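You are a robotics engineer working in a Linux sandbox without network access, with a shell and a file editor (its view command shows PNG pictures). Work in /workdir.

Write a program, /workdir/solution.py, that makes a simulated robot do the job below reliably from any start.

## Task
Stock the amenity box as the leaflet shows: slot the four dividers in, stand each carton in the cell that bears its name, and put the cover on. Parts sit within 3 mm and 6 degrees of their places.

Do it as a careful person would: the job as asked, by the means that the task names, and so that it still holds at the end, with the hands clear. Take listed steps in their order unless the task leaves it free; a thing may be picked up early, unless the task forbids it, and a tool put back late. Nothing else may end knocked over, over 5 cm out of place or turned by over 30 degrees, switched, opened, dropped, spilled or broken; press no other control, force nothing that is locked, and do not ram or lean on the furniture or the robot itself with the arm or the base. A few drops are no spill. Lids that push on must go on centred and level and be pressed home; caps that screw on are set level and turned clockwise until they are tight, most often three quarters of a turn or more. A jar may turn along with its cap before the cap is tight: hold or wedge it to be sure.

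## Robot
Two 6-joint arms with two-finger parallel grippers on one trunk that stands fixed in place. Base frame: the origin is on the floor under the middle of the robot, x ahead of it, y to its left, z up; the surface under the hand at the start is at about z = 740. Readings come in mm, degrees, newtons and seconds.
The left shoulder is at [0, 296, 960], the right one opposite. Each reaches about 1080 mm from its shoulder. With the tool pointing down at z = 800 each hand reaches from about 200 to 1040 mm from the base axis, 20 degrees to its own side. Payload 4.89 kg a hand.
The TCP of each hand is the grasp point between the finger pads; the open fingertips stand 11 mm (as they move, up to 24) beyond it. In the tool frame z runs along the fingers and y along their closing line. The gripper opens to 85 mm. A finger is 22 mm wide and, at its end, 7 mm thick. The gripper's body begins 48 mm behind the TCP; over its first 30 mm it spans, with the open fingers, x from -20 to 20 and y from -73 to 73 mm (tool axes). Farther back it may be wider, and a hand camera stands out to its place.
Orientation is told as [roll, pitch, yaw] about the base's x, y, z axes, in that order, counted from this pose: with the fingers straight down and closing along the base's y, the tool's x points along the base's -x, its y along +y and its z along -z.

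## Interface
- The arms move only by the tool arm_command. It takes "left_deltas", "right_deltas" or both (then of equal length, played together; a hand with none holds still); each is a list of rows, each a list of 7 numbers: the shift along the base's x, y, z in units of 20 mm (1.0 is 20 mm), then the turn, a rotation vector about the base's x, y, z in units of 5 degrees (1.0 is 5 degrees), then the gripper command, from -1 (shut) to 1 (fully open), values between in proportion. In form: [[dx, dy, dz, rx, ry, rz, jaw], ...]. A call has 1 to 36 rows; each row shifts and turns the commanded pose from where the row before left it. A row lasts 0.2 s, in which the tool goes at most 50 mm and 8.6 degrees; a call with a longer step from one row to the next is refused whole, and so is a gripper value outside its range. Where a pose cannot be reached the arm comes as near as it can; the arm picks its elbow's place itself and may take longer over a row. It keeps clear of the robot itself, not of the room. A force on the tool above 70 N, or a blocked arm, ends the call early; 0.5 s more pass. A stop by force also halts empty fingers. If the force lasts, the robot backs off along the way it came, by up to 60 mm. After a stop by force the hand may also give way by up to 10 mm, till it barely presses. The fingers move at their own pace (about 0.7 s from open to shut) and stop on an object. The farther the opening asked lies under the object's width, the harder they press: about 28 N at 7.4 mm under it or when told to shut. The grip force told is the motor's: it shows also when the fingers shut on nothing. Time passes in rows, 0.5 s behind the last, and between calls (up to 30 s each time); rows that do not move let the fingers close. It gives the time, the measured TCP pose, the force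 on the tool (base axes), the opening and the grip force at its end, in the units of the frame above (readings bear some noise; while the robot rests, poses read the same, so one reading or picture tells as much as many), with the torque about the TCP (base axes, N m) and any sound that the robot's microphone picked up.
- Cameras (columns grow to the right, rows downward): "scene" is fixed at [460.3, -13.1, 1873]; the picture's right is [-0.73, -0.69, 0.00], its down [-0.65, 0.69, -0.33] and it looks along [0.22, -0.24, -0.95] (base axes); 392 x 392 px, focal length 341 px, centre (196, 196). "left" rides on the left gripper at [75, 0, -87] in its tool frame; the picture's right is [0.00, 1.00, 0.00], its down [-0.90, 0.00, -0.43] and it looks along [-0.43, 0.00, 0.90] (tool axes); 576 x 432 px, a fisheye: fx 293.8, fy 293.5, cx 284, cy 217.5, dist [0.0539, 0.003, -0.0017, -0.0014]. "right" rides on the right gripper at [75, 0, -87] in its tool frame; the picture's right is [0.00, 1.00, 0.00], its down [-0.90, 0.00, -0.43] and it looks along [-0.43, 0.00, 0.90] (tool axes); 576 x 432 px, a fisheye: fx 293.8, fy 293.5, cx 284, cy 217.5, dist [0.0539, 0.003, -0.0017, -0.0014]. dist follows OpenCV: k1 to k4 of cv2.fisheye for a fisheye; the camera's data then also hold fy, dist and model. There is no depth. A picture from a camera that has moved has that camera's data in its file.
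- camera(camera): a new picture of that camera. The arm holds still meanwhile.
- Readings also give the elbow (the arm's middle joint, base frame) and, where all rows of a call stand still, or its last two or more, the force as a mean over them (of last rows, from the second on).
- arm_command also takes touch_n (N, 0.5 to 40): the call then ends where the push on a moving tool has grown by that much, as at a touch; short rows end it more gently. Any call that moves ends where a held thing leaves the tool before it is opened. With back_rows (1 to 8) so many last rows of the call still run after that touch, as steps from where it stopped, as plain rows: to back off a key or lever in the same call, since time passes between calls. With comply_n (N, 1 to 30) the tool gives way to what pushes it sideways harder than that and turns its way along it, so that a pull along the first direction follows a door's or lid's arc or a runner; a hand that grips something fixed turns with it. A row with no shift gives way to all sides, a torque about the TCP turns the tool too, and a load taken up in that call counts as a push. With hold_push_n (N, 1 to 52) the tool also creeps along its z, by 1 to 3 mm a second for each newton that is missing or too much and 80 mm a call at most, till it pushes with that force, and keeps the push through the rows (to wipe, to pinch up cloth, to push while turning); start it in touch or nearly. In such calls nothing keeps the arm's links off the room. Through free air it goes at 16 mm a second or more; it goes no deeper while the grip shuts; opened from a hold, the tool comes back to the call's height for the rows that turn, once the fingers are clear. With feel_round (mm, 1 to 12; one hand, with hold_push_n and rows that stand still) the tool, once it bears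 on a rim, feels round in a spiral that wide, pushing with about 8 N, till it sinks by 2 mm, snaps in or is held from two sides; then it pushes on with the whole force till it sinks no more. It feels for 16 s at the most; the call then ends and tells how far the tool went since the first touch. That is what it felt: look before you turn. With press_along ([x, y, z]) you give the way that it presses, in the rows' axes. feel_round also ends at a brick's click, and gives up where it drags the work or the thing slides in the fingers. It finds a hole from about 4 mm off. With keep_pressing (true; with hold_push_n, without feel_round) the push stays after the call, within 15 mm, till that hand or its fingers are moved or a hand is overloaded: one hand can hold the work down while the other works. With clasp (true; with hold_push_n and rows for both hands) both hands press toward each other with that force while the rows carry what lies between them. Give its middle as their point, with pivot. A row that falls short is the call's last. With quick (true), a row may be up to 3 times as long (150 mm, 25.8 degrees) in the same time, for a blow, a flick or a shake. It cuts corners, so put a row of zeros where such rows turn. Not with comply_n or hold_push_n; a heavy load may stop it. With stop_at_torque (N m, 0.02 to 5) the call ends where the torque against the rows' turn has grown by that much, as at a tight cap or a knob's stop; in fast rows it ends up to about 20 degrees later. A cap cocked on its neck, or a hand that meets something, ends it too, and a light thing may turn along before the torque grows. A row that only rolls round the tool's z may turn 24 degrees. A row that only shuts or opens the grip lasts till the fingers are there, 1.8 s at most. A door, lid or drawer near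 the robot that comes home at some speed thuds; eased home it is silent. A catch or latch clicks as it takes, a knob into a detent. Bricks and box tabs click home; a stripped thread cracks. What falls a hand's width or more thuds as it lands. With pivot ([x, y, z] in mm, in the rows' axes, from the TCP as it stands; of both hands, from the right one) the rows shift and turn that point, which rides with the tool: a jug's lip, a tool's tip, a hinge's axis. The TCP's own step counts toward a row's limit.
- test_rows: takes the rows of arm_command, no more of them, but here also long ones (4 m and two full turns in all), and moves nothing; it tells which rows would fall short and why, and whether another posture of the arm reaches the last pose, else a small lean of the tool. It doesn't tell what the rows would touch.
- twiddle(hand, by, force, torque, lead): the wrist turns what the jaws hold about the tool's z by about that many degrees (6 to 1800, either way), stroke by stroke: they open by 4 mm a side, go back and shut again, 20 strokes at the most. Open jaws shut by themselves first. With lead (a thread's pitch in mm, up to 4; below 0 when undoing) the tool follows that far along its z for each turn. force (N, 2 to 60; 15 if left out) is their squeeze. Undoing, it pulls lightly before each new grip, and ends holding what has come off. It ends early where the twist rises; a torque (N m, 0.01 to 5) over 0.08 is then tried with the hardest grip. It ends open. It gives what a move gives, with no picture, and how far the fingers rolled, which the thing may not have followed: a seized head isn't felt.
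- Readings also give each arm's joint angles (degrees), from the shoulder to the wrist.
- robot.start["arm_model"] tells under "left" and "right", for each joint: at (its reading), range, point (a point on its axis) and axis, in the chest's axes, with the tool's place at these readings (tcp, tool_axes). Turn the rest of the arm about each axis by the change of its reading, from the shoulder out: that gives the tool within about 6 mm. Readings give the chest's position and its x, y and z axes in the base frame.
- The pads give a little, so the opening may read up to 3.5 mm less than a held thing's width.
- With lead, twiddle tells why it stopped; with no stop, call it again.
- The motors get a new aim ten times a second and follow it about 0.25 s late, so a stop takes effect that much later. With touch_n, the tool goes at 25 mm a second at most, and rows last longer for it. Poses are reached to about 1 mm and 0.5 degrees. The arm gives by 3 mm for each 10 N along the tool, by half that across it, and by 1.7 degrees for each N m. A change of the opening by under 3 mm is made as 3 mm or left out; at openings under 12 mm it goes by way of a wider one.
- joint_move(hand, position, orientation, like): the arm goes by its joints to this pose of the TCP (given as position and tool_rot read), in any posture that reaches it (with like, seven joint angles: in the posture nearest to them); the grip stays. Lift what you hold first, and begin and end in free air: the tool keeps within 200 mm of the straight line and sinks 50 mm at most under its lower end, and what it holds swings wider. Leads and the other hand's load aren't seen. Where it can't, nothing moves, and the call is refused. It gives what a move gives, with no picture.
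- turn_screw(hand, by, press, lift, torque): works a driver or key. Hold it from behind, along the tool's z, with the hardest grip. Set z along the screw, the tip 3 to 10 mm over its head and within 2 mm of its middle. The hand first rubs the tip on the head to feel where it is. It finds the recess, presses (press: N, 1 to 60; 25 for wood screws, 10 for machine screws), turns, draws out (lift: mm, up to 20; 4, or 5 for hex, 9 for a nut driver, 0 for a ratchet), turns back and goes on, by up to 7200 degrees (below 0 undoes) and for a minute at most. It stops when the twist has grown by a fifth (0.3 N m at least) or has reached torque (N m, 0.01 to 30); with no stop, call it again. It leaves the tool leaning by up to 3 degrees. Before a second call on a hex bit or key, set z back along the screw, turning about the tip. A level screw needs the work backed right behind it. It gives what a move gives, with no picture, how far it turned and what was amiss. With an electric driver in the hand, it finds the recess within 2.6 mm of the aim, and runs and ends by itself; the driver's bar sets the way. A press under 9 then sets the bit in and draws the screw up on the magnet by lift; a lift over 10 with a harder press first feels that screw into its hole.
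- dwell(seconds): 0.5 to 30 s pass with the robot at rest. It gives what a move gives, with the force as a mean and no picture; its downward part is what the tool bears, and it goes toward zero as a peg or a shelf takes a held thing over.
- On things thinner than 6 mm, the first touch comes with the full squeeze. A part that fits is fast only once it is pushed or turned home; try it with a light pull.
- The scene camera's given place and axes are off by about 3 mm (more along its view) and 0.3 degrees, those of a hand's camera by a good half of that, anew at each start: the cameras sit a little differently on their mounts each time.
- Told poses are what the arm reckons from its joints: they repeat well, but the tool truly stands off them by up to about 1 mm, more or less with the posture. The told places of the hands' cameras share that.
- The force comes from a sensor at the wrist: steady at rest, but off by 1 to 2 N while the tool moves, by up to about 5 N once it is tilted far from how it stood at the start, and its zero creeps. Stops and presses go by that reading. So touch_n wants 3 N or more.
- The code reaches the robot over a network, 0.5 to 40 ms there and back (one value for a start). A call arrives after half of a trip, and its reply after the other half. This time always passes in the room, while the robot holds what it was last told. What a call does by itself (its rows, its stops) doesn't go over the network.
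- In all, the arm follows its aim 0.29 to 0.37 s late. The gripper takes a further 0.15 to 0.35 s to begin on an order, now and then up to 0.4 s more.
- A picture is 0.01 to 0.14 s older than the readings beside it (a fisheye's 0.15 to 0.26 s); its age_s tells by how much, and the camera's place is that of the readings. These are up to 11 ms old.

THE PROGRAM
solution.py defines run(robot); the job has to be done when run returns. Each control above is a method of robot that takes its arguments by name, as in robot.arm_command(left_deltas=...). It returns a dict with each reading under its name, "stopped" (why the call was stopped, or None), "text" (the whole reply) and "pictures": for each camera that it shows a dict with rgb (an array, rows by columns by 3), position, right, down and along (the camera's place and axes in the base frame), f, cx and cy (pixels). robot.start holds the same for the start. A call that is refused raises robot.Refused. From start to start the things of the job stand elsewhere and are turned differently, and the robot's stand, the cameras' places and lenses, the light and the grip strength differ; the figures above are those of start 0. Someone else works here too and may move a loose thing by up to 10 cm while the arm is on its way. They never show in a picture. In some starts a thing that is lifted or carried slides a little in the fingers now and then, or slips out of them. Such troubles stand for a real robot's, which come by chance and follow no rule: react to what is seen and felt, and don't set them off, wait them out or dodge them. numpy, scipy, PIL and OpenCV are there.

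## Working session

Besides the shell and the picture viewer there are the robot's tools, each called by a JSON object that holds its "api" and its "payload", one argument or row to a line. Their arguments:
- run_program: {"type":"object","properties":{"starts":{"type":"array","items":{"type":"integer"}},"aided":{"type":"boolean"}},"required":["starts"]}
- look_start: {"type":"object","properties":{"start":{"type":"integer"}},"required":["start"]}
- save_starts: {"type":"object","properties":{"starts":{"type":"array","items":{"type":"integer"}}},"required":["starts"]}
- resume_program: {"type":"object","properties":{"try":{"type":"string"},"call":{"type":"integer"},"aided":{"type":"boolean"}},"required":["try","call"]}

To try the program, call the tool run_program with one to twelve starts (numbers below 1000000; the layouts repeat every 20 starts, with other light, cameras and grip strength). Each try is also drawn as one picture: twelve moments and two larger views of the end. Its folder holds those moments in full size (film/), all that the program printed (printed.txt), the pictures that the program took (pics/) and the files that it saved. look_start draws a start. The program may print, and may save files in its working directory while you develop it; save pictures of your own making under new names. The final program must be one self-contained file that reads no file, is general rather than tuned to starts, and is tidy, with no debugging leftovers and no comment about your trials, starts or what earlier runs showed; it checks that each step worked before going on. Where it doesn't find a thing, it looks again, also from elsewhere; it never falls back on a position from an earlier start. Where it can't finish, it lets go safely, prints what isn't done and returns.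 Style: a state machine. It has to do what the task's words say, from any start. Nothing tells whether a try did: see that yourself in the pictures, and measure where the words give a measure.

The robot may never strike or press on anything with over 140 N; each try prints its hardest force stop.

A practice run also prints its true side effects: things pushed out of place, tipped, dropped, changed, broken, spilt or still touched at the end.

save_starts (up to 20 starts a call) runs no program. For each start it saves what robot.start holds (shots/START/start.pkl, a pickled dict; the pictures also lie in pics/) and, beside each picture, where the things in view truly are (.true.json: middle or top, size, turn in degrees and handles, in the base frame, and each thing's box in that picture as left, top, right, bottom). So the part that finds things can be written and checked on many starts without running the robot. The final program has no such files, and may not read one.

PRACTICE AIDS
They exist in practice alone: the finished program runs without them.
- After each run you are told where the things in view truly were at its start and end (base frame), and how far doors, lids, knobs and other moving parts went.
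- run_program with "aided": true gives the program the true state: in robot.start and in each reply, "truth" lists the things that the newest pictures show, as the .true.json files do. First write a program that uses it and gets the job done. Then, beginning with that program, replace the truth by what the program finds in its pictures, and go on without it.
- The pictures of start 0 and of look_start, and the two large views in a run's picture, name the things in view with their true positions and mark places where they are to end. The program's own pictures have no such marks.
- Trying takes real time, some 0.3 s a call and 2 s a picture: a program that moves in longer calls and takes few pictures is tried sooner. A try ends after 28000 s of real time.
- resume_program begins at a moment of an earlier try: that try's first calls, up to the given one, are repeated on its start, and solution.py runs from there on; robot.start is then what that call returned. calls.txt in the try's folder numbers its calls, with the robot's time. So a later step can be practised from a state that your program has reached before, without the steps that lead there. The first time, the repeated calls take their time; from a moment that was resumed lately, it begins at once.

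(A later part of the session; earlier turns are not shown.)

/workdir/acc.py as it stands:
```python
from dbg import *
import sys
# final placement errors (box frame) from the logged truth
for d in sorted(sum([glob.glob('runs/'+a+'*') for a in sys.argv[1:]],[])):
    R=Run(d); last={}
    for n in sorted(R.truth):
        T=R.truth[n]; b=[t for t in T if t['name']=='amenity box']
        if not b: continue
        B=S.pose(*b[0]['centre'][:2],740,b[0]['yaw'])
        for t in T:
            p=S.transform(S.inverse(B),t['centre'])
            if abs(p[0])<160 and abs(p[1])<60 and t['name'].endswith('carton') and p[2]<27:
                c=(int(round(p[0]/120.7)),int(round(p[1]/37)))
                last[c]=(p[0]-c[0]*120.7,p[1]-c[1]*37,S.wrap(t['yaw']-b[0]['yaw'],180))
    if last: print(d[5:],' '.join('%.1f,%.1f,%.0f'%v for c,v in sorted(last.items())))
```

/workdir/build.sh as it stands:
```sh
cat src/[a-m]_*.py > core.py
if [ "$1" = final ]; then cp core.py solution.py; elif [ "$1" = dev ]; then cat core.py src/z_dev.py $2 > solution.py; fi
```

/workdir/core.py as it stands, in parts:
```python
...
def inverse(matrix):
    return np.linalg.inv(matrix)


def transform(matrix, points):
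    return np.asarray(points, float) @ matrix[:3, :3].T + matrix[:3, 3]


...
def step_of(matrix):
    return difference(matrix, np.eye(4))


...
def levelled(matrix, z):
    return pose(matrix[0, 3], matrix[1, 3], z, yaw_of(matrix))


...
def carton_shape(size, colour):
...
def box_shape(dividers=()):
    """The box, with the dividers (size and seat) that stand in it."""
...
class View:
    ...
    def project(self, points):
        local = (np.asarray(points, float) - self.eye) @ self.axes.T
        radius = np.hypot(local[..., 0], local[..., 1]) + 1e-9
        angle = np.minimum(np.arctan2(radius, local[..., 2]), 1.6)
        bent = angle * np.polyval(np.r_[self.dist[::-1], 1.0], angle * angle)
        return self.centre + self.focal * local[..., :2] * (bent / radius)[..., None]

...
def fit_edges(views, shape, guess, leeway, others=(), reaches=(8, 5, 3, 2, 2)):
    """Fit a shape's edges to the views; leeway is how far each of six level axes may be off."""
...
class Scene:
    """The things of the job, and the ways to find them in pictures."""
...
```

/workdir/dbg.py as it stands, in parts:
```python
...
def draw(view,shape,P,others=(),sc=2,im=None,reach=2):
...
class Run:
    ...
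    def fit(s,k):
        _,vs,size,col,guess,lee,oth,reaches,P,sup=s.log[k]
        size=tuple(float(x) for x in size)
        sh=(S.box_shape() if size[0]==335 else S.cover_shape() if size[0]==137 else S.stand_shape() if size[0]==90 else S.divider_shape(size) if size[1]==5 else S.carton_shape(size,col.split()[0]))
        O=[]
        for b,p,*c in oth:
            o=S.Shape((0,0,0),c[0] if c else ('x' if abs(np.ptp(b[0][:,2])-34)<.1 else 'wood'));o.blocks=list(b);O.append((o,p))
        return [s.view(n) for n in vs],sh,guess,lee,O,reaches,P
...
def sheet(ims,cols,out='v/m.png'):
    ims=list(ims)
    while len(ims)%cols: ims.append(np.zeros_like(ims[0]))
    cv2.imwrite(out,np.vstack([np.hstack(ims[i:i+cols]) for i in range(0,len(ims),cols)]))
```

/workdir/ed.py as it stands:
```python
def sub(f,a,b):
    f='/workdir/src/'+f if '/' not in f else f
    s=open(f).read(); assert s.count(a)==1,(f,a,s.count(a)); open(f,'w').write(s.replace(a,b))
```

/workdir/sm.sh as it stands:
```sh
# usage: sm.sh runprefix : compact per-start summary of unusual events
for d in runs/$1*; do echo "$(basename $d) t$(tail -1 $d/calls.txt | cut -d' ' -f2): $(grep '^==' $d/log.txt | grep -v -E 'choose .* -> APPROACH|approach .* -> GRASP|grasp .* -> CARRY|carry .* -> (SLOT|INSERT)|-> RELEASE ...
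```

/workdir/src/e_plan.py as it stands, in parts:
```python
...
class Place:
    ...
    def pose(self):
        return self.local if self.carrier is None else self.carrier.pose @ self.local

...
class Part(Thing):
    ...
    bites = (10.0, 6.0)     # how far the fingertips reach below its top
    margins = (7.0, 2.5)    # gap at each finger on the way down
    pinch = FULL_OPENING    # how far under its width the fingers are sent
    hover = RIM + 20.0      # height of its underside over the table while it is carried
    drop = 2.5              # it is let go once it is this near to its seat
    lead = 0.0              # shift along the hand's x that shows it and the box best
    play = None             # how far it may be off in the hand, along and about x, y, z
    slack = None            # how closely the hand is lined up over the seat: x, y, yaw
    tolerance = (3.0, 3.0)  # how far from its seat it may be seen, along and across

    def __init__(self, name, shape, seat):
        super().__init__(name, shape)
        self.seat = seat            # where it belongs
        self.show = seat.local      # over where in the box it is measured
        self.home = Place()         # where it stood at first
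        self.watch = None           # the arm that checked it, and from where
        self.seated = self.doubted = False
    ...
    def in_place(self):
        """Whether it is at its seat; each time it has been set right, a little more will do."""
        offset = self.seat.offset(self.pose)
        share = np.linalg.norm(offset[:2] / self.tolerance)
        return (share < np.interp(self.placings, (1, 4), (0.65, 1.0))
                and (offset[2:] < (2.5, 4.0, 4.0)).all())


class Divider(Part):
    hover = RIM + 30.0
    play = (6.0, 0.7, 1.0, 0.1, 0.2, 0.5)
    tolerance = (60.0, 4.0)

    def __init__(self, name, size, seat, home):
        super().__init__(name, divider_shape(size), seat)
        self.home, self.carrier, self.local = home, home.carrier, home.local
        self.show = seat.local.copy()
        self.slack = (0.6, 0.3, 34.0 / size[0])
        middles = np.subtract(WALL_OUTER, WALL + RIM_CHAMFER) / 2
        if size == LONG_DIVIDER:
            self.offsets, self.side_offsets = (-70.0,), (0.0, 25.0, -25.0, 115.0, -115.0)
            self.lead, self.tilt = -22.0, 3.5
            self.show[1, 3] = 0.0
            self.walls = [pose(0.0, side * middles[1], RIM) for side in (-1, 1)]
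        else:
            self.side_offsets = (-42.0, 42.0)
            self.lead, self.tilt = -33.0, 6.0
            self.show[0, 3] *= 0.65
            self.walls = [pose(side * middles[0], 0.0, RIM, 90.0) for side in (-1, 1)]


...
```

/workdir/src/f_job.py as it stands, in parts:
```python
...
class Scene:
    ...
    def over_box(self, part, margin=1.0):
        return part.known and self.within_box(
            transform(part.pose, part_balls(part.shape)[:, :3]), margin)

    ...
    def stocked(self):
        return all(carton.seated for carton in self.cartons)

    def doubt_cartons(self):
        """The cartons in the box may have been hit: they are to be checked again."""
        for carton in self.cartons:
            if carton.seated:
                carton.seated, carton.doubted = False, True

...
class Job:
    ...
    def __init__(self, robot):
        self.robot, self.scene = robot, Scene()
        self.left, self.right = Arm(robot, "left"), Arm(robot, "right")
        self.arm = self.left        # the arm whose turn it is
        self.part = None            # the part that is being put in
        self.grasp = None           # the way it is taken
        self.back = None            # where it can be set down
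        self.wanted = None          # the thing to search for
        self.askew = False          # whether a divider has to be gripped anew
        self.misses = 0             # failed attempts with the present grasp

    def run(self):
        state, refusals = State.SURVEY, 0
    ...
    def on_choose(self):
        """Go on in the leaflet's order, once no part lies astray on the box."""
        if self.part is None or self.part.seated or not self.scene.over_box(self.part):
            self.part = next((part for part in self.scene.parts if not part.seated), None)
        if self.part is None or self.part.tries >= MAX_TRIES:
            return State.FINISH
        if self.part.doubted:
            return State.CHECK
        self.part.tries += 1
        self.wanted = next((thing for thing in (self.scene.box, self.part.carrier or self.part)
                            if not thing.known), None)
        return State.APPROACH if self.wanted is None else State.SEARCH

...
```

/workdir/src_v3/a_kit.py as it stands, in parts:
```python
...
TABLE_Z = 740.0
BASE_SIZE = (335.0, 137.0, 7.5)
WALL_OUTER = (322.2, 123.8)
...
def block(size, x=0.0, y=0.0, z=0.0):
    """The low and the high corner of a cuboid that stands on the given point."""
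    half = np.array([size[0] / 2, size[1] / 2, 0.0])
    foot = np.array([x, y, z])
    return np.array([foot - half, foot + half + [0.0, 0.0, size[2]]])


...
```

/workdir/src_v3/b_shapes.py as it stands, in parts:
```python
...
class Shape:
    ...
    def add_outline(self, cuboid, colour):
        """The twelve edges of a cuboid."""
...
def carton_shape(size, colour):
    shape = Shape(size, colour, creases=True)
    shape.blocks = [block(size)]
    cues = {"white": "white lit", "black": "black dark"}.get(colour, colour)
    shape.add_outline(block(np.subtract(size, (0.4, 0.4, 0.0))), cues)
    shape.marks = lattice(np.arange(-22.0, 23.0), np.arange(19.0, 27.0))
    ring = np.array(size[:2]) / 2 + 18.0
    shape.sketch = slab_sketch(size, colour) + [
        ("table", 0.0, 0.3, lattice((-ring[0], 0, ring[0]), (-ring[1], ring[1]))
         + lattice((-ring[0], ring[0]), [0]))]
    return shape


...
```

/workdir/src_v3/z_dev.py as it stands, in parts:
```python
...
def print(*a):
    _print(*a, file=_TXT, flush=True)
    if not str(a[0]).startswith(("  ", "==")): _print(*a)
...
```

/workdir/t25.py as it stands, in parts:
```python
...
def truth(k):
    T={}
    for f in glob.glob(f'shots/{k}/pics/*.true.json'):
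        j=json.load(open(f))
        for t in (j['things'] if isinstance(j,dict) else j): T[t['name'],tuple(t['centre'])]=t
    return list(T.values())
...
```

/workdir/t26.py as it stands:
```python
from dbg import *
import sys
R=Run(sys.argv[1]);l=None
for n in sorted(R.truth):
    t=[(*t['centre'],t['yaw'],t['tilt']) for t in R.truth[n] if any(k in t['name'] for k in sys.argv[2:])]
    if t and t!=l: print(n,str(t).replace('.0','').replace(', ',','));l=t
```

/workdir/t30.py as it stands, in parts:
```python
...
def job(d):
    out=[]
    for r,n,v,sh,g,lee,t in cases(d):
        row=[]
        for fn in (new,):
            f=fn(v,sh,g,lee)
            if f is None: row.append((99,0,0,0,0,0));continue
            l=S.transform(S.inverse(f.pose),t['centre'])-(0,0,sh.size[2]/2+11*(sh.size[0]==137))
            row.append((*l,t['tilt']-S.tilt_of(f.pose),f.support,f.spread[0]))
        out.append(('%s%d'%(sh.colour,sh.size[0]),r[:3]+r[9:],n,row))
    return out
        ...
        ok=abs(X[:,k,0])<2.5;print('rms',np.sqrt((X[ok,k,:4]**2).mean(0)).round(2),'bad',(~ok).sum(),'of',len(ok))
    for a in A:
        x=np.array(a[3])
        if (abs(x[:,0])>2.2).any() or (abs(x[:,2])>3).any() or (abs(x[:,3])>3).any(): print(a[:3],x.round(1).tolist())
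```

```bash
cd /workdir && cat > t36.py <<'E'
from dbg import *
import sys
ims=[]
for a in sys.argv[1:]:
    r,n=a.split(':');R=Run(r);n=int(n)
    K=[k for k,e in enumerate(R.log) if e[0]=='fit' and e[1]==[n] and e[2][1]==22]
    k=max(K,key=lambda k:R.log[k][9]);V,sh,g,lee,O,re,P=R.fit(k)
    im=draw(V[0],sh,P,O,3);c=(V[0].project(S.transform(P,(0,0,34)))*3).astype(int)
    ims.append(im[c[1]-290:c[1]+170,c[0]-130:c[0]+130].copy());print(a,len(K),S.step_of(S.inverse(g)@P).round(1),np.sign(P[:3,0]@V[0].hand[:3,0]))
sheet(ims,len(ims))
E
python t36.py 022_start16:51 022_start30:73 024_start32:53 024_start33:49 024_start38:69
```

```text
022_start16:51 1 [-1.3 -0.2  0.4 -0.   0.   0.1] 1.0
022_start30:73 1 [ 1.7  0.   0.8 -0.   0.   0.3] -1.0
024_start32:53 6 [ 1.2  0.5  0.3  0.   0.  -0. ] -1.0
024_start33:49 6 [ 0.9 -0.1  0.3  0.   0.  -0.2] -1.0
024_start38:69 1 [ 1.9 -0.1  0.8  0.   0.   0.6] -1.0
```

View /workdir/v/m.png

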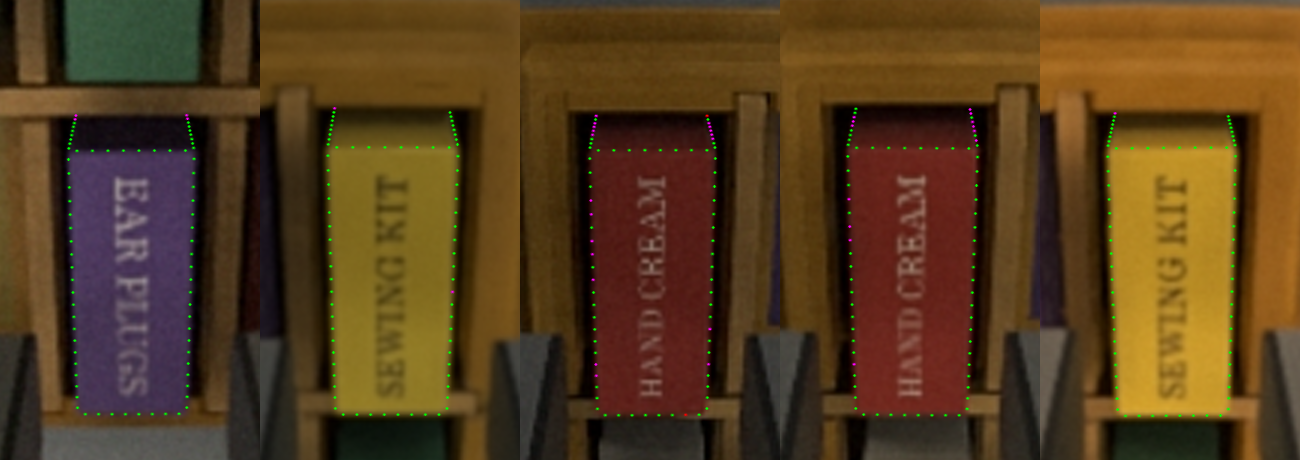

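```bash
cd /workdir && cat > t37.py <<'E'
from dbg import *
import sys
ims=[]
for a in sys.argv[1:]:
    r,n=a.split(':');R=Run(r);n=int(n)
    K=[k for k,e in enumerate(R.log) if e[0]=='fit' and e[1]==[n] and e[2][0]==335]
    k=max(K,key=lambda k:R.log[k][9]);V,sh,g,lee,O,re,P=R.fit(k)
    sh=S.box_shape([(p.shape.size,p.seat.local) for p in S.Scene().dividers])
    im=draw(V[0],sh,P,O,2.5)
    ims.append(im[100:1000,330:1090].copy());print(a,[(round(R.log[k][9],2),S.step_of(S.inverse(g)@R.log[k][8]).round(1).tolist()) for k in K])
sheet(ims,len(ims))
E
python t37.py 022_start16:51 024_start33:49
```

```text
022_start16:51 [(np.float64(0.77), [8.9, -0.1, 0.3, -0.1, 0.0, 0.0]), (np.float64(0.14), [9.0, 11.7, -0.7, 0.0, 0.1, 0.3]), (np.float64(0.41), [9.1, -14.0, -0.6, -0.0, 0.1, -0.0]), (np.float64(0.75), [15.6, -0.1, 0.4, -0.1, -0.0, 0.0]), (np.float64(0.78), [2.2, -0.1, 0.3, -0.1, -0.0, 0.0])]
024_start33:49 [(np.float64(0.97), [-0.3, 0.2, -0.7, -0.0, 0.1, -0.0])]
```

View /workdir/v/m.png

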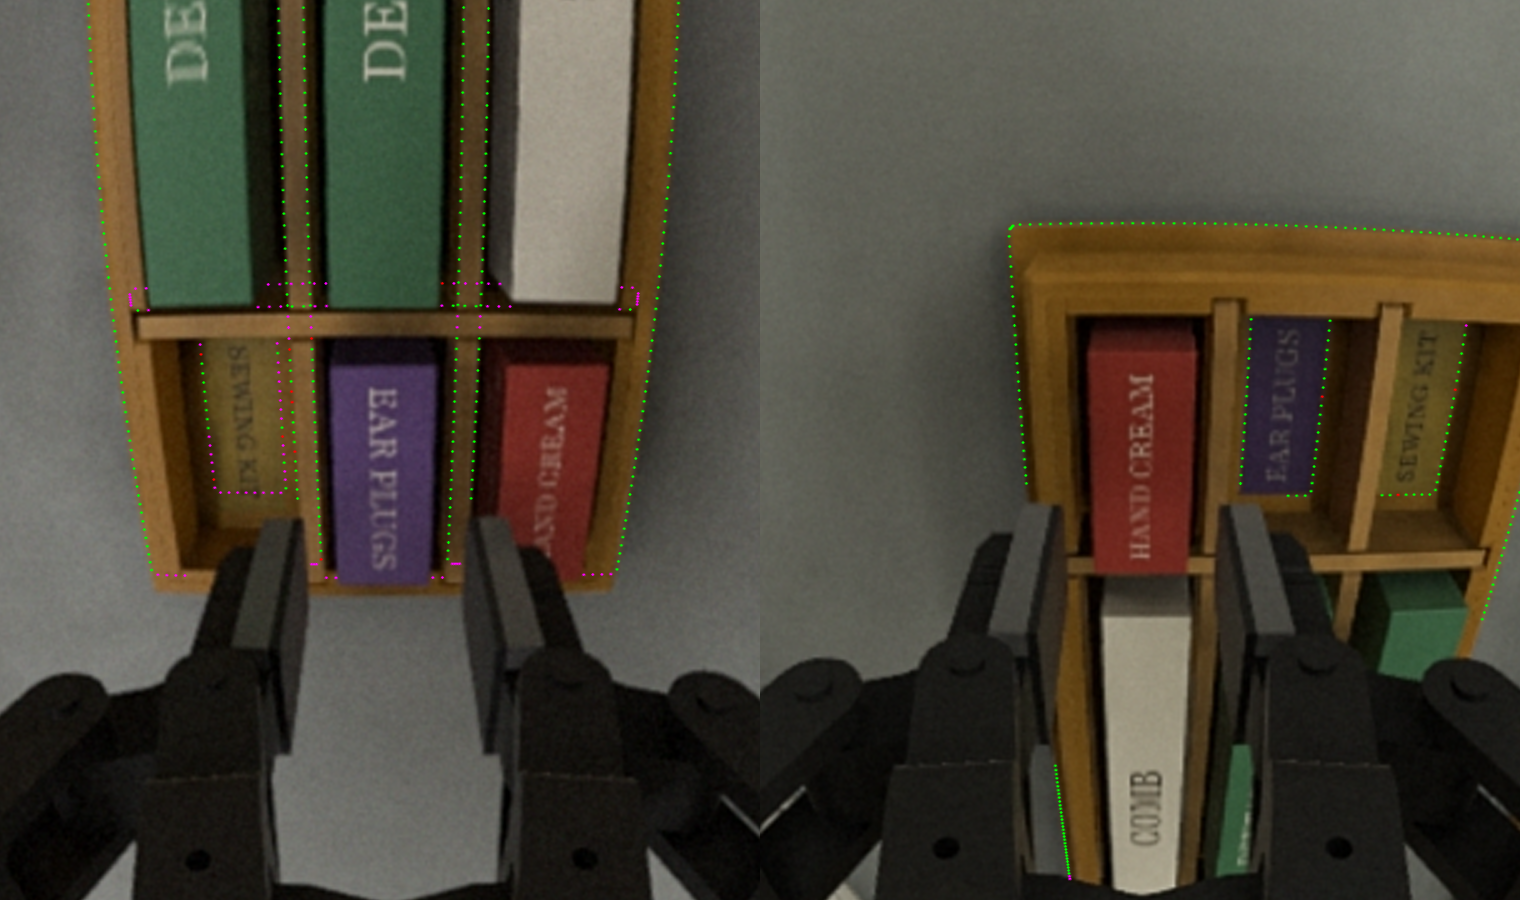

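```bash
cd /workdir && python - <<'E'
from ed import sub
sub('e_plan.py', '''    tolerance = (3.0, 3.0)  #''', '''    tolerance = (2.6, 3.0)  #''')
sub('e_plan.py', '''(1, 4), (0.65, 1.0))''', '''(1, 4), (0.75, 1.0))''')
sub('e_plan.py', '''    tolerance = (60.0, 4.0)''', '''    tolerance = (52.0, 3.5)''')
sub('f_job.py', '''        self.misses = 0             # failed attempts with the present grasp
''', '''        self.misses = 0             # failed attempts with the present grasp
        self.inspected = False      # whether the full box has been looked over
''')
sub('f_job.py', '''        """Go on in the leaflet's order, once no part lies astray on the box."""
        if self.part is None or self.part.seated or not self.scene.over_box(self.part):
            self.part = next((part for part in self.scene.parts if not part.seated), None)
''', '''        """Go on in the leaflet's order, once no part lies astray on the box."""
        scene = self.scene
        if scene.stocked() and not self.inspected:
            self.inspected = True
            scene.doubt_cartons()
        if self.part is None or self.part.seated or self.part.doubted or not scene.over_box(self.part):
            self.part = next((part for part in scene.parts if not part.seated), None)
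''')
sub('f_job.py', '''(self.scene.box, self.part.carrier or self.part)''', '''(scene.box, self.part.carrier or self.part)''')
E
cat mkdrop.sh drop.py; grep -n "tolerance" src/*.py
```

```text
# usage: mkdrop.sh "drop indices" "keep indices" "shares" "rolls"
sed -e "s/PARTS_PLACEHOLDER/[$1]/; s/KEEP_PLACEHOLDER/[$2]/; s/SHARES_PLACEHOLDER/[$3]/; s/ROLLS_PLACEHOLDER/[$4]/" drop.py > v/drop_now.py; sh build.sh dev v/drop_now.py


# ---- practice harness: let go of parts on purpose to exercise the recovery
_DROP = dict(parts=PARTS_PLACEHOLDER)
_done = set()
_c0 = Job.on_carry
def _carry(self):
    part, arm = self.part, self.arm
    k = self.scene.parts.index(part)
    if k in _done or k not in _DROP["parts"]:
        return _c0(self)
    _done.add(k)
    rng = np.random.default_rng(int(abs(self.robot.start["left_position"][0]) * 1000 + self.scene.box.pose[0, 3]) + k)
    goal = self.hand_at(at_height(part.show, part.hover))
    share = rng.choice(SHARES_PLACEHOLDER)
    legs = between(arm.aim, goal, 5.0, 2.0)
    spot = legs[int(share * (len(legs) - 1))]
    roll = rng.choice(ROLLS_PLACEHOLDER) if part is not self.scene.cover else 0
    self.travel(arm, raised(spot, 15.0 if roll else 0.0) @ pose(roll=roll))
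    arm.set_opening(self.grasp.width + 30)
    print(f"== test_drop {part.name} share {share} roll {roll} -> DROPPED")
    return State.DROPPED
Job.on_carry = _carry
_ch0 = Job.on_choose
def _choose(self):
    for k, p in enumerate(self.scene.parts):
        if k not in KEEP_PLACEHOLDER: p.seated = True; p.doubted = False
    return _ch0(self)
Job.on_choose = _choose
_fi0 = Job.on_finish
def _finish(self):
    if self.part is not None and not self.part.seated:
        print(f"== test_skip {self.part.name} -> FAILED")
        self.part.seated = True
        return State.CHOOSE
    return _fi0(self)
Job.on_finish = _finish
_ob0 = Scene.over_box
MAX_TRIES = 5
src/e_plan.py:50:    tolerance = (2.6, 3.0)  # how far from its seat it may be seen, along and across
src/e_plan.py:64:        share = np.linalg.norm(offset[:2] / self.tolerance)
src/e_plan.py:72:    tolerance = (52.0, 3.5)
```

```bash
cd /workdir && python - <<'E'
from ed import sub
sub('f_job.py', '''self.part.seated or self.part.doubted or not scene''', '''self.part.seated or not scene''')
E
cat > off.py <<'E'


# ---- practice harness: misplace some cartons so that the inspection has to set them right
_OFF = {1: (0.0, -3.0), 4: (2.8, 2.0), 6: (-2.8, -1.5), 7: (0.0, 2.5)}
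_sc0 = Scene.__init__
def _sc(self):
    _sc0(self)
    for k, d in _OFF.items():
        self.cartons[k].true_seat = self.cartons[k].seat.local
        self.cartons[k].seat.local = pose(*d) @ self.cartons[k].seat.local
Scene.__init__ = _sc
_dc0 = Scene.doubt_cartons
def _dc(self):
    if self.stocked():
        for k in _OFF: self.cartons[k].seat.local = self.cartons[k].true_seat
    _dc0(self)
Scene.doubt_cartons = _dc
E
sh build.sh dev off.py && python t25.py 2>&1 | tail -4
```

```text
16 shoe sponge :l0,0,0,10,7
17 
18 second short:l0,-16,0,10,7
19 
```

{"api": "run_program", "payload": {
  "starts": [30],
  "aided": true
}}

```text
start 30: the program ran to its end; ended at 783 s after 367 calls; force stops 0; side effects: none; picture: runs/025_start30/film.png
truly, at the start (base frame, mm): amenity box middle [695.0, 51.0, 755.0], turned -85.0 degrees; long divider middle [585.0, 442.0, 756.0], turned -28.0 degrees; short divider middle [545.0, 368.0, 756.0], turned -28.0 degrees; long divider middle [565.0, 405.0, 756.0], turned -28.0 degrees; short divider middle [525.0, 331.0, 756.0], turned -28.0 degrees; shower cap carton middle [554.0, -102.0, 757.0], turned -81.0 degrees; cotton buds carton middle [443.0, -172.0, 757.0], turned 167.0 degrees; shoe sponge carton middle [467.0, -476.0, 757.0], turned -156.0 degrees; dental kit carton middle [872.0, -232.0, 757.0], turned -138.0 degrees; dental kit carton middle [770.0, -222.0, 757.0], turned -89.0 degrees; comb carton middle [464.0, -240.0, 757.0], turned 18.0 degrees; sewing kit carton middle [572.0, -327.0, 757.0], turned -117.0 degrees; ear plugs carton middle [606.0, -171.0, 757.0], turned 20.0 degrees; hand cream carton middle [388.0, -326.0, 757.0], turned -142.0 degrees; bamboo cover middle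 [450.0, 39.0, 771.0], turned -92.0 degrees; divider stand middle [555.0, 386.0, 746.0], turned -118.0 degrees
truly, at the end (base frame, mm): amenity box middle [693.0, 52.0, 755.0], turned -85.0 degrees; long divider middle [675.0, 50.0, 758.0], turned -85.0 degrees; short divider middle [702.0, -35.0, 758.0], turned 5.0 degrees; long divider middle [712.0, 54.0, 758.0], turned -85.0 degrees; short divider middle [686.0, 138.0, 758.0], turned 5.0 degrees; shower cap carton middle [645.0, 168.0, 764.0], turned -84.0 degrees; cotton buds carton middle [682.0, 172.0, 764.0], turned 96.0 degrees; shoe sponge carton middle [719.0, 175.0, 764.0], turned -84.0 degrees; dental kit carton middle [693.0, 52.0, 764.0], turned -84.0 degrees; dental kit carton middle [656.0, 47.0, 764.0], turned -84.0 degrees; comb carton middle [730.0, 56.0, 764.0], turned -85.0 degrees; bamboo cover middle [693.0, 51.0, 778.0], turned -85.0 degrees; divider stand middle [555.0, 386.0, 746.0], turned -118.0 degrees
The box is stocked and covered.
```

```bash
cd /workdir && grep -e "judge" -e "STOP ." runs/025_start30/log.txt | cut -c1-90 | awk '{$1="";print}' | sed 's/ at .*//; s/ carton//' | paste -sd';' ; python acc.py 025; sh sm.sh 025
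```

```text
 first long divider True [0.0, 0.2, 0.0, 0.1, 0.0]; second long divider True [0.0, 0.3, 0.0, 0.0, 0.0]; first short divider True [0.0, 0.1, 0.0, 0.3, 0.0]; second short divider True [0.0, 0.4, 0.0, 0.1, 0.0]; shoe sponge True [0.8, 0.3, 0.0, 0.1, 0.0]; cotton buds True [0.2, 0.3, 0.0, 0.3, 0.0]; shower cap True [0.4, 0.1, 0.0, 0.5, 0.0]; comb True [0.4, 0.5, 0.0, 0.4, 0.0]; dental kit True [1.6, 0.1, 0.0, 0.3, 0.0]; dental kit True [0.7, 0.2, 0.0, 0.2, 0.0]; hand cream True [1.1, 0.4, 0.0, 0.2, 0.0]; ear plugs True [0.8, 0.1, 0.0, 0.4, 0.0]; sewing kit False [2.0, 0.3, 0.0, 0.8, 0.0]; sewing kit True [0.8, 0.1, 0.0, 0.5, 0.0]; shoe sponge True [0.9, 0.4, 0.0, 0.2, 0.0]; cotton buds True [0.2, 1.2, 0.0, 0.0, 0.0]; shower cap True [0.5, 0.0, 0.0, 0.3, 0.0]; comb True [0.7, 0.6, 0.0, 0.1, 0.0]; dental kit True [0.4, 0.1, 0.0, 0.2, 0.0]; dental kit True [0.7, 0.2, 0.0, 0.2, 0.0]; hand cream True [1.2, 1.1, 0.0, 0.5, 0.0]; ear plugs True [0.7, 0.1, 0.0, 0.4, 0.0]; ear plugs False [0.8, 2.4, 0.0, 0.4, 0.0]; ear plugs True [0.5, 0.5, 0.0, 0.2, 0.0]; shoe sponge True [0.6, 0.4, 0.0, 0.1, 0.0]; cotton buds False [0.2, 4.2, 0.0, 0.2, 0.0]; cotton buds True [0.5, 0.3, 0.0, 0.0, 0.0]; shoe sponge True [0.9, 0.4, 0.0, 0.3, 0.0]; shower cap True [0.6, 0.1, 0.0, 0.3, 0.0]; comb True [0.7, 0.6, 0.0, 0.1, 0.0]; dental kit False [2.7, 2.0, 0.0, 0.2, 0.0]; dental kit True [0.1, 0.1, 0.0, 0.1, 0.0]; shoe sponge True [0.9, 0.4, 0.0, 0.2, 0.0]; cotton buds True [0.7, 0.3, 0.0, 0.0, 0.0]; shower cap True [0.2, 0.1, 0.0, 0.5, 0.0]; comb True [0.9, 0.7, 0.0, 0.1, 0.0]; dental kit True [0.6, 0.3, 0.0, 0.1, 0.0]; hand cream True [1.7, 0.4, 0.0, 0.5, 0.0]; ear plugs True [0.9, 0.4, 0.0, 0.0, 0.0]; sewing kit True [0.9, 0.1, 0.0, 0.6, 0.0]; cover True [0.6, 0.5, 0.0, 0.1, 0.0]
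025_start30 1.0,-0.7,1 0.2,-0.5,1 0.4,-0.4,1 1.8,-0.3,1 0.0,0.0,1 -0.8,0.2,0 -0.3,1.4,1 -1.2,0.6,0 -3.0,0.9,1
025_start30 t782.7:  choose cover>FINISH; 
```

```bash
cd /workdir && sed -i 's/ims.append(im\[100:1000,330:1090\].copy())/ims.append(im[220:720,330:1090].copy())/' t37.py && python t37.py 024_start30:55 024_start38:69 && awk '/== on_grasp sewing kit/,/== on_check sewing kit/' runs/025_start30/log.txt | grep -e "fit#" -e truth -e held -e judge | cut -c1-150
```

```text
024_start30:55 [(np.float64(0.99), [-0.3, 0.2, -1.4, -0.0, 0.1, 0.0])]
024_start38:69 [(np.float64(0.99), [0.2, 0.2, -0.9, -0.0, 0.1, -0.1])]
  truth [([693.0, 52.0, 755.0], -85.0, 0), ([696.0, 49.0, 764.0], -84.0, 0), ([656.0, 47.0, 764.0], -84.0, 0), ([668.0, -72.0, 807.0], -84.0, 0)]
  held True at 667.4 -72.1 805.9 95.4 1.4 0.3 d [-0.4, -0.1, -1.6, -0.0, 1.3, -0.3]
  fit#447 v[54] 335 wood sup 0.88 n180 at 693.3 51.9 738.6 -84.6 0.1 -0.0 d [0.6, 0.6, -1.4, -0.0, 0.1, -0.1] sx 0.10
  truth [([693.0, 52.0, 755.0], -85.0, 0), ([696.0, 49.0, 764.0], -84.0, 0), ([656.0, 47.0, 764.0], -84.0, 0), ([668.0, -72.0, 764.0], -84.0, 0)]
  fit#450 v[55] 335 wood sup 0.92 n190 at 693.4 52.4 738.5 -84.6 0.1 0.0 d [-0.5, 0.1, -1.5, 0.0, 0.1, 0.0] sx 0.10
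  fit#451 v[55] 55 yellow sup 0.92 n61 at 667.7 -73.3 748.1 -83.8 0.0 -0.0 d [2.0, -0.3, 0.6, -0.0, 0.0, 0.8] sx 0.30
  fit#452 v[55] 55 yellow sup 0.92 n61 at 667.7 -73.3 748.1 -83.8 0.0 -0.0 d [2.0, -0.3, 0.6, -0.0, 0.0, 0.8] sx 0.30
  judge sewing kit carton False [2.0, 0.3, 0.0, 0.8, 0.0] at 667.7 -73.3 764.5 -83.8 0.0 0.0
  truth [([693.0, 52.0, 755.0], -85.0, 0), ([696.0, 49.0, 764.0], -84.0, 0), ([656.0, 47.0, 764.0], -84.0, 0), ([668.0, -72.0, 807.0], -84.0, 0)]
  held True at 668.0 -72.5 805.3 -84.2 -0.2 0.2 d [1.2, -0.2, -0.9, -0.1, 0.1, -0.1]
  fit#488 v[58] 335 wood sup 0.73 n157 at 693.0 52.0 738.5 -84.6 0.1 -0.0 d [0.3, -0.4, -1.5, -0.0, 0.1, 0.0] sx 0.28
  fit#489 v[58] 335 wood sup 0.73 n157 at 693.0 52.0 738.5 -84.6 0.1 -0.0 d [0.3, -0.4, -1.5, -0.0, 0.1, 0.0] sx 0.28
  fit#490 v[58] 335 wood sup 0.12 n20 at 701.2 54.0 740.0 -84.4 0.0 0.0 d [-0.9, -1.0, -0.0, 0.0, 0.0, 0.2] sx 0.50
  fit#491 v[58] 335 wood sup 0.38 n57 at 685.1 52.7 740.0 -84.7 -0.0 0.0 d [-1.1, 0.8, 0.0, 0.0, -0.0, -0.1] sx 0.54
  fit#492 v[58] 335 wood sup 0.62 n137 at 693.7 44.4 738.5 -84.6 0.1 -0.0 d [-1.0, -0.4, -1.5, -0.0, 0.1, 0.0] sx 0.37
  fit#493 v[58] 335 wood sup 0.68 n134 at 692.4 58.0 738.5 -84.6 0.1 -0.0 d [3.4, -0.4, -1.5, -0.0, 0.1, 0.0] sx 0.35
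  truth [([693.0, 52.0, 755.0], -85.0, 0), ([696.0, 49.0, 764.0], -84.0, 0), ([656.0, 47.0, 764.0], -84.0, 0), ([668.0, -71.0, 764.0], -84.0, 0)]
  fit#496 v[59] 335 wood sup 0.76 n163 at 693.0 51.9 738.7 -84.6 0.1 -0.1 d [0.1, 0.0, -1.3, -0.1, 0.1, 0.0] sx 0.25
  fit#497 v[59] 335 wood sup 0.76 n163 at 693.0 51.9 738.7 -84.6 0.1 -0.1 d [0.1, 0.0, -1.3, -0.1, 0.1, 0.0] sx 0.25
  fit#498 v[59] 335 wood sup 0.19 n32 at 701.1 53.9 740.1 -84.3 -0.0 -0.0 d [-1.1, -0.8, 0.1, -0.0, -0.0, 0.3] sx 0.51
  fit#499 v[59] 335 wood sup 0.34 n51 at 685.2 52.1 740.0 -84.4 -0.0 -0.0 d [-0.8, 1.2, -0.0, -0.0, -0.0, 0.2] sx 0.58
  fit#500 v[59] 335 wood sup 0.60 n131 at 694.0 42.5 738.7 -84.6 0.1 -0.0 d [0.6, 0.1, -1.3, -0.0, 0.1, -0.0] sx 1.40
  fit#501 v[59] 335 wood sup 0.69 n127 at 692.4 58.6 738.7 -84.6 0.1 -0.0 d [2.4, 0.1, -1.3, -0.0, 0.1, 0.0] sx 0.56
  fit#502 v[59] 55 yellow sup 0.81 n55 at 667.5 -71.0 747.5 -84.0 0.0 0.0 d [-0.8, -0.1, 0.0, 0.0, 0.0, 0.5] sx 0.32
  fit#503 v[59] 55 yellow sup 0.81 n55 at 667.5 -71.0 747.5 -84.0 0.0 0.0 d [-0.8, -0.1, 0.0, 0.0, 0.0, 0.5] sx 0.32
  fit#504 v[59] 55 yellow sup 0.23 n9 at 681.0 -69.5 747.4 -82.9 0.0 -0.0 d [-1.0, 4.5, -0.1, -0.0, 0.0, 1.6] sx 0.47
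  fit#505 v[59] 55 yellow sup 0.09 n5 at 658.6 -72.0 747.3 -84.3 0.0 -0.0 d [-0.6, -0.0, -0.2, -0.0, 0.0, 0.3] sx 0.43
  fit#506 v[59] 55 yellow sup 0.77 n53 at 667.5 -71.1 747.3 -84.0 -0.0 0.0 d [-9.7, -0.1, -0.2, 0.0, -0.0, 0.6] sx 0.32
  fit#507 v[59] 55 yellow sup 0.50 n27 at 666.3 -60.3 747.6 -84.0 -0.0 0.0 d [-2.6, -0.3, 0.1, 0.0, -0.0, 0.5] sx 0.28
  judge sewing kit carton True [0.8, 0.1, 0.0, 0.5, 0.0] at 667.5 -71.0 764.5 -84.0 0.0 0.0
```

View /workdir/v/m.png

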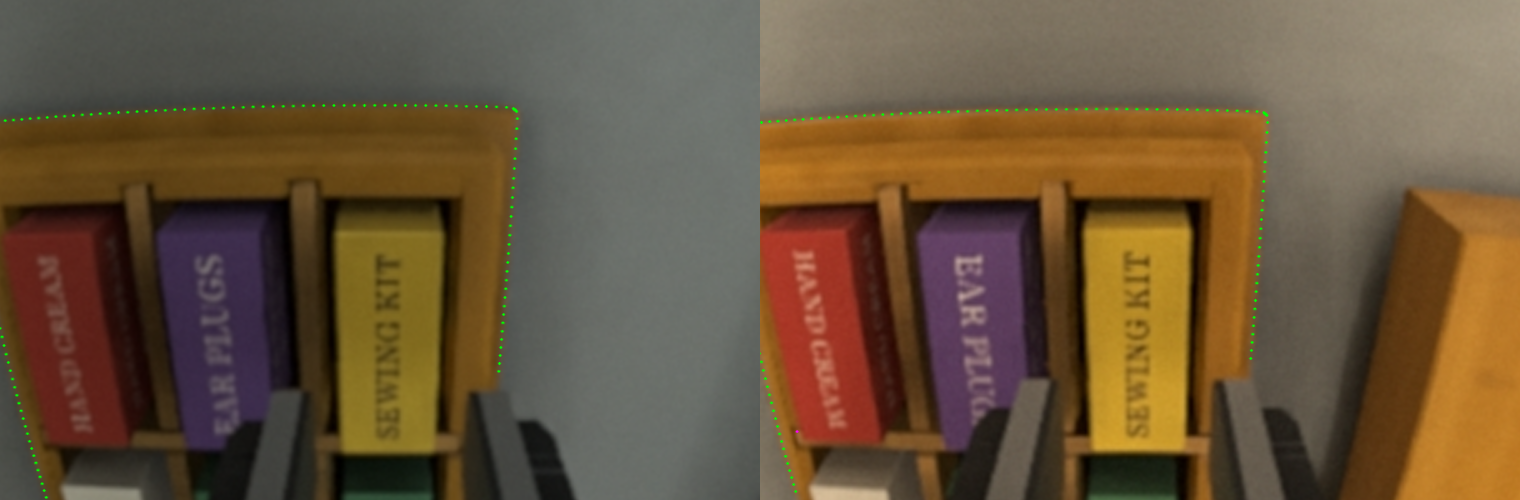

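```bash
cd /workdir && python t26.py runs/025_start30 "sewing kit" "amenity box" | tail -14; grep -c look runs/025_start30/log.txt;  python t26.py runs/025_start30 "comb" "amenity box" | tail -5
```

```text
0 [(695,51,755,-85,0),(572,-327,757,-117,0)]
7 [(695,52,755,-84,0),(572,-327,757,-117,0)]
11 [(694,53,755,-84,0),(572,-327,757,-117,0)]
15 [(694,52,755,-84,0),(572,-327,757,-117,0)]
19 [(693,52,755,-85,0),(572,-327,757,-117,0)]
54 [(693,52,755,-85,0),(668,-72,807,-84,0)]
55 [(693,52,755,-85,0),(668,-72,764,-84,0)]
58 [(693,52,755,-85,0),(668,-72,807,-84,0)]
59 [(693,52,755,-85,0),(668,-71,764,-84,0)]
99
15 [(694,52,755,-84,0),(464,-240,757,18,0)]
19 [(693,52,755,-85,0),(464,-240,757,18,0)]
34 [(693,52,755,-85,0),(730,55,806,-84,0)]
35 [(693,52,755,-85,0),(730,56,764,-84,0)]
39 [(693,52,755,-85,0),(730,56,764,-85,0)]
```

```bash
cd /workdir && cat > t38.py <<'E'
from dbg import *
import sys,collections
from multiprocessing import Pool
BOX=S.box_shape([(p.shape.size,p.seat.local) for p in S.Scene().dividers])
def job(d):
    R=Run(d);B={};C={};out=[]
    for k,e in enumerate(R.log):
        if e[0]=='fit' and e[7][0]==8 and len(e[1])==1:
            n=e[1][0]
            if e[2][0]==335: B.setdefault(n,k)
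            elif e[2][1]==22 and e[8][2,3]>745: C.setdefault(n,k)
    for n in C:
        if n not in B or n not in R.truth: continue
        V,sh,g,lee,O,re,P=R.fit(C[n]);_,_,gb,_,Ob,_,Pb=R.fit(B[n]);v=V[0]
        b=[t for t in R.truth[n] if t['name']=='amenity box'];c=min(R.truth[n],key=lambda t:np.linalg.norm(t['centre']-P[:3,3]-[0,0,17]))
        if not b or R.log[C[n]][9]<.6: continue
        ax=S.levelled(v.hand,0)[:2,:2];row=[]
        for zc,zb in ((.7,.7),(.1,.7),(.1,.1)):
            f=S.fit_edges(V,sh,g,(3,3,zc,.15,.15,3),O);fb=S.fit_edges(V,BOX,gb,(3,3,zb,.15,.15,3),Ob)
            row.append(np.r_[(f.pose[:2,3]-c['centre'][:2])@ax,(fb.pose[:2,3]-b[0]['centre'][:2])@ax,f.pose[2,3]-747.5,fb.pose[2,3]-740,f.support,fb.support])
        x=S.transform(S.inverse(Pb),v.eye)[0]
        out.append(('long' if sh.size[0]>100 else 'outside' if abs(x)>150 else 'inside',row))
    return out
A=sum(Pool(2).map(job,[d for d in sorted(sum([glob.glob('runs/'+a+'*') for a in sys.argv[1:]],[])) if '022_start38' not in d],1),[])
np.set_printoptions(suppress=True,linewidth=150)
for k in ('long','outside','inside'):
    X=np.array([a[1] for a in A if a[0]==k]);print(k,len(X))
    for j in range(X.shape[1]):
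        x=X[:,j];rel=x[:,0]-x[:,2];print('  ',np.median(x,0).round(2),'rel %.2f sd %.2f max %.1f'%(rel.mean(),rel.std(),abs(rel).max()),'min sup',x[:,6:].min(0).round(2))
E
python t38.py 022 024
```

```text
long 63
   [-0.02 -0.02  0.25 -0.15  0.74 -0.37  0.99  0.93] rel -0.24 sd 0.52 max 1.6 min sup [0.86 0.86]
   [-0.05 -0.05  0.25 -0.15  0.02 -0.37  0.99  0.93] rel -0.25 sd 0.51 max 1.6 min sup [0.89 0.86]
   [-0.05 -0.05  0.08 -0.05  0.02 -0.04  0.99  0.89] rel -0.19 sd 0.58 max 1.6 min sup [0.89 0.48]
outside 71
   [-0.24 -0.11  0.71 -0.25  0.39 -0.49  0.8   0.92] rel -1.02 sd 0.62 max 2.4 min sup [0.61 0.67]
   [-0.15 -0.11  0.71 -0.25  0.01 -0.49  0.79  0.92] rel -0.89 sd 0.61 max 2.4 min sup [0.61 0.67]
   [-0.15 -0.11  0.66 -0.28  0.01 -0.04  0.79  0.92] rel -0.84 sd 0.60 max 2.3 min sup [0.61 0.69]
inside 54
   [-0.41 -0.11  0.19  0.02  0.24 -0.33  0.93  0.96] rel -0.53 sd 0.48 max 1.7 min sup [0.64 0.74]
   [-0.27 -0.12  0.19  0.02  0.01 -0.33  0.93  0.96] rel -0.41 sd 0.48 max 1.5 min sup [0.64 0.74]
   [-0.27 -0.12  0.17  0.03  0.01 -0.04  0.93  0.95] rel -0.38 sd 0.46 max 1.5 min sup [0.64 0.71]
```

```bash
cd /workdir && python - <<'E'
s=open('t38.py').read()
s=s.replace("def job(d):",'''def mkbox(L,W):
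    b=S.box_shape([(p.shape.size,p.seat.local) for p in S.Scene().dividers])
    m=(b.colours=='wood')&(b.points[:,2]<7.6)&((abs(b.points[:,0])>167.4)|(abs(b.points[:,1])>68.4))
    b.points[m]*=(L/335,W/137,1);return b
BOXES=[mkbox(335,137),mkbox(334,136.4),mkbox(333.6,136)]
def job(d):''')
s=s.replace("for zc,zb in ((.7,.7),(.1,.7),(.1,.1)):","for zc,zb,BOX,gr in zip((.7,.7,.7),(.7,.7,.7),BOXES,(0,.3,.3)):\n            sh=S.carton_shape(tuple(sh.size),sh.colour);sh.points[:,:2]*=1+gr/sh.size[:2]")
open('t39.py','w').write(s)
E
python t39.py 022 024
```

```text
long 63
   [-0.02 -0.02  0.25 -0.15  0.74 -0.37  0.99  0.93] rel -0.24 sd 0.52 max 1.6 min sup [0.86 0.86]
   [ 0.07 -0.02  0.09 -0.16 -0.   -0.25  1.    0.92] rel -0.07 sd 0.49 max 1.4 min sup [0.89 0.84]
   [ 0.07 -0.02  0.2  -0.12 -0.   -0.22  1.    0.9 ] rel -0.14 sd 0.53 max 1.4 min sup [0.89 0.75]
outside 71
   [-0.24 -0.11  0.71 -0.25  0.39 -0.49  0.8   0.92] rel -1.02 sd 0.62 max 2.4 min sup [0.61 0.67]
   [ 0.02 -0.09  0.16 -0.29  0.05 -0.26  0.8   0.91] rel -0.33 sd 0.67 max 2.1 min sup [0.66 0.55]
   [ 0.02 -0.09  0.14 -0.4   0.05 -0.28  0.8   0.9 ] rel -0.23 sd 0.69 max 1.8 min sup [0.66 0.39]
inside 54
   [-0.41 -0.11  0.19  0.02  0.24 -0.33  0.93  0.96] rel -0.53 sd 0.48 max 1.7 min sup [0.64 0.74]
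   [-0.13 -0.1   0.14  0.03 -0.1  -0.31  0.93  0.96] rel -0.23 sd 0.48 max 1.4 min sup [0.66 0.72]
   [-0.13 -0.1   0.13  0.03 -0.1  -0.34  0.93  0.96] rel -0.28 sd 0.46 max 1.4 min sup [0.66 0.74]
```

```bash
cd /workdir && python - <<'E'
from ed import sub
sub('a_kit.py','BASE_SIZE = (335.0, 137.0, 7.5)','BASE_SIZE = (334.2, 136.4, 7.5)')
s=open('dbg.py').read().replace("size[0]==335","size[0]>333");open('dbg.py','w').write(s)
s=open('t38.py').read().replace("e[2][0]==335","e[2][0]>333").replace("((.7,.7),(.1,.7),(.1,.1))","((.7,.7),(.3,.7))");open('t38.py','w').write(s)
s=open('t30.py').read().replace("row.append((*l,","l[0]*=np.sign(f.pose[:3,0]@v.hand[:3,0]);row.append((*l,")
s=s[:s.index("    for a in A:\n")]+'''    for k in ('160','55','113','311','137'):
        x=np.array([a[3][0] for a in A if a[0].endswith(k)]);x=x[abs(x[:,0])<3];print(k,len(x),x[:,:4].mean(0).round(2),x[:,:4].std(0).round(2))
'''
open('t30b.py','w').write(s)
E
sh build.sh dev;  CRE=0 KZ=0 python t30b.py 024 022; python - <<'E'
from ed import sub
sub('b_shapes.py','shape.add_outline(block(np.subtract(size, (0.4, 0.4, 0.0))), cues)','shape.add_outline(block(size), cues)')
E
sh build.sh dev; CRE=0 KZ=0 python t30b.py 024 022; python t38.py 022 024
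```

```text
rms [0.71 0.57 1.16 1.12] bad 2 of 262
160 61 [-0.03  0.07  0.45 -0.02] [0.48 0.65 1.59 2.03]
55 104 [-0.38 -0.03  0.76 -0.32] [0.53 0.53 0.65 0.58]
113 42 [-0.25  0.26 -0.    0.11] [0.72 0.46 0.56 0.49]
311 36 [-0.6   0.22  0.26 -0.1 ] [0.79 0.47 1.02 0.6 ]
137 17 [-0.42  0.12  0.98 -0.25] [0.74 0.62 0.66 0.12]
rms [1.01 0.57 1.71 1.17] bad 5 of 262
160 60 [-0.33  0.1   1.77 -0.47] [0.51 0.67 1.46 1.82]
55 104 [-1.15 -0.03  1.74 -0.52] [0.64 0.54 0.71 0.91]
113 42 [-0.25  0.26 -0.    0.11] [0.72 0.46 0.56 0.49]
311 36 [-0.6   0.22  0.26 -0.1 ] [0.79 0.47 1.02 0.6 ]
137 17 [-0.42  0.12  0.98 -0.25] [0.74 0.62 0.66 0.12]
long 63
   [ 0.1  -0.02  0.08 -0.17 -0.29 -0.22  1.    0.92] rel -0.02 sd 0.49 max 1.4 min sup [0.9  0.84]
   [ 0.12 -0.    0.08 -0.17 -0.06 -0.22  1.    0.92] rel -0.00 sd 0.50 max 1.4 min sup [0.88 0.84]
outside 71
   [ 0.11 -0.1   0.32 -0.29 -0.09 -0.27  0.79  0.94] rel -0.25 sd 0.61 max 1.6 min sup [0.62 0.69]
   [ 0.03 -0.1   0.32 -0.29 -0.03 -0.27  0.79  0.94] rel -0.28 sd 0.61 max 1.6 min sup [0.61 0.69]
inside 54
   [-0.03 -0.09  0.14  0.01 -0.28 -0.3   0.93  0.96] rel -0.13 sd 0.47 max 1.3 min sup [0.67 0.74]
   [-0.07 -0.06  0.14  0.01 -0.06 -0.3   0.93  0.96] rel -0.20 sd 0.47 max 1.4 min sup [0.67 0.74]
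```

```bash
cd /workdir && python - <<'E'
from ed import sub
sub('b_shapes.py','shape.add_outline(block(size), cues)','shape.add_outline(block(np.subtract(size, (0.0, 0.5, 0.0))), cues)')
E
sh build.sh dev; CRE=0 KZ=0 python t30b.py 024 022; python t38.py 022 024
```

```text
rms [0.76 0.57 1.25 1.13] bad 3 of 262
160 60 [-0.18  0.08  0.19  0.  ] [0.53 0.65 1.68 2.11]
55 104 [-0.54 -0.04  1.01 -0.45] [0.52 0.54 0.69 0.39]
113 42 [-0.25  0.26 -0.    0.11] [0.72 0.46 0.56 0.49]
311 36 [-0.6   0.22  0.26 -0.1 ] [0.79 0.47 1.02 0.6 ]
137 17 [-0.42  0.12  0.98 -0.25] [0.74 0.62 0.66 0.12]
long 63
   [ 0.22 -0.04  0.08 -0.17  1.   -0.22  0.94  0.92] rel 0.04 sd 0.51 max 1.4 min sup [0.82 0.84]
   [ 0.15 -0.03  0.08 -0.17  0.18 -0.22  0.97  0.92] rel 0.00 sd 0.50 max 1.4 min sup [0.86 0.84]
outside 71
   [-0.08 -0.1   0.32 -0.29  0.25 -0.27  0.78  0.94] rel -0.44 sd 0.61 max 1.9 min sup [0.62 0.69]
   [-0.06 -0.09  0.32 -0.29  0.05 -0.27  0.79  0.94] rel -0.35 sd 0.62 max 1.8 min sup [0.62 0.69]
inside 54
   [-0.24 -0.15  0.14  0.01  0.21 -0.3   0.92  0.96] rel -0.37 sd 0.46 max 1.5 min sup [0.67 0.74]
   [-0.17 -0.15  0.14  0.01  0.03 -0.3   0.92  0.96] rel -0.30 sd 0.47 max 1.4 min sup [0.66 0.74]
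```

```bash
cd /workdir && python - <<'E'
from ed import sub
sub('b_shapes.py','(0.0, 0.5, 0.0))), cues)','(0.3, 0.4, 0.0))), cues)')
E
sh build.sh dev; cat t18.py | head -40; awk 'length>100{print FILENAME": "FNR}' src/[a-f]*.py
```

```text
# offline survey on all logged runs
from dbg import *
import sys,time
from multiprocessing import Pool
def one(d):
    R=Run(d);V=[R.view(i) for i in range(4)];T=sum([R.truth.get(i,[]) for i in range(4)],[])
    if not T: return ''
    t0=time.time();Z=S.Scene()
    sc,L=S.Plan(V).seek(Z.leaflet.shape.sketch,S.LEAFLET_AREA,np.arange(-40.,41,4));Z.leaflet.put(L)
    out=[]
    for t in (Z.box,Z.stand,Z.cover,*Z.cartons):
        ok=Z.discover(t,V,S.WORK_AREA,0.7)
        key={'box':'amenity box','stand':'divider stand','cover':'cover'}.get(t.name,t.name)
        c=[x for x in T if key in x['name'] or (t.name=='stand' and 'stand' in x['name'])]
        if not ok: out.append(f'{t.name}:none');continue
        e=min([np.hypot(*(t.pose[:2,3]-x['centre'][:2])) for x in c]+[999])
        if e>4: out.append(f'{t.name}:{e:.0f}')
    return f'{d[5:]} {time.time()-t0:.0f}s '+' '.join(out)
if __name__=='__main__':
    ds=sorted(sum([glob.glob('runs/'+a+'*') for a in sys.argv[1:]],[]))
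    for r in Pool(2).imap(one,ds):
        if r: print(r,flush=True)
src/c_see.py: 131
src/e_plan.py: 241
src/f_job.py: 46
src/f_job.py: 104
src/f_job.py: 110
src/f_job.py: 113
src/f_job.py: 140
```

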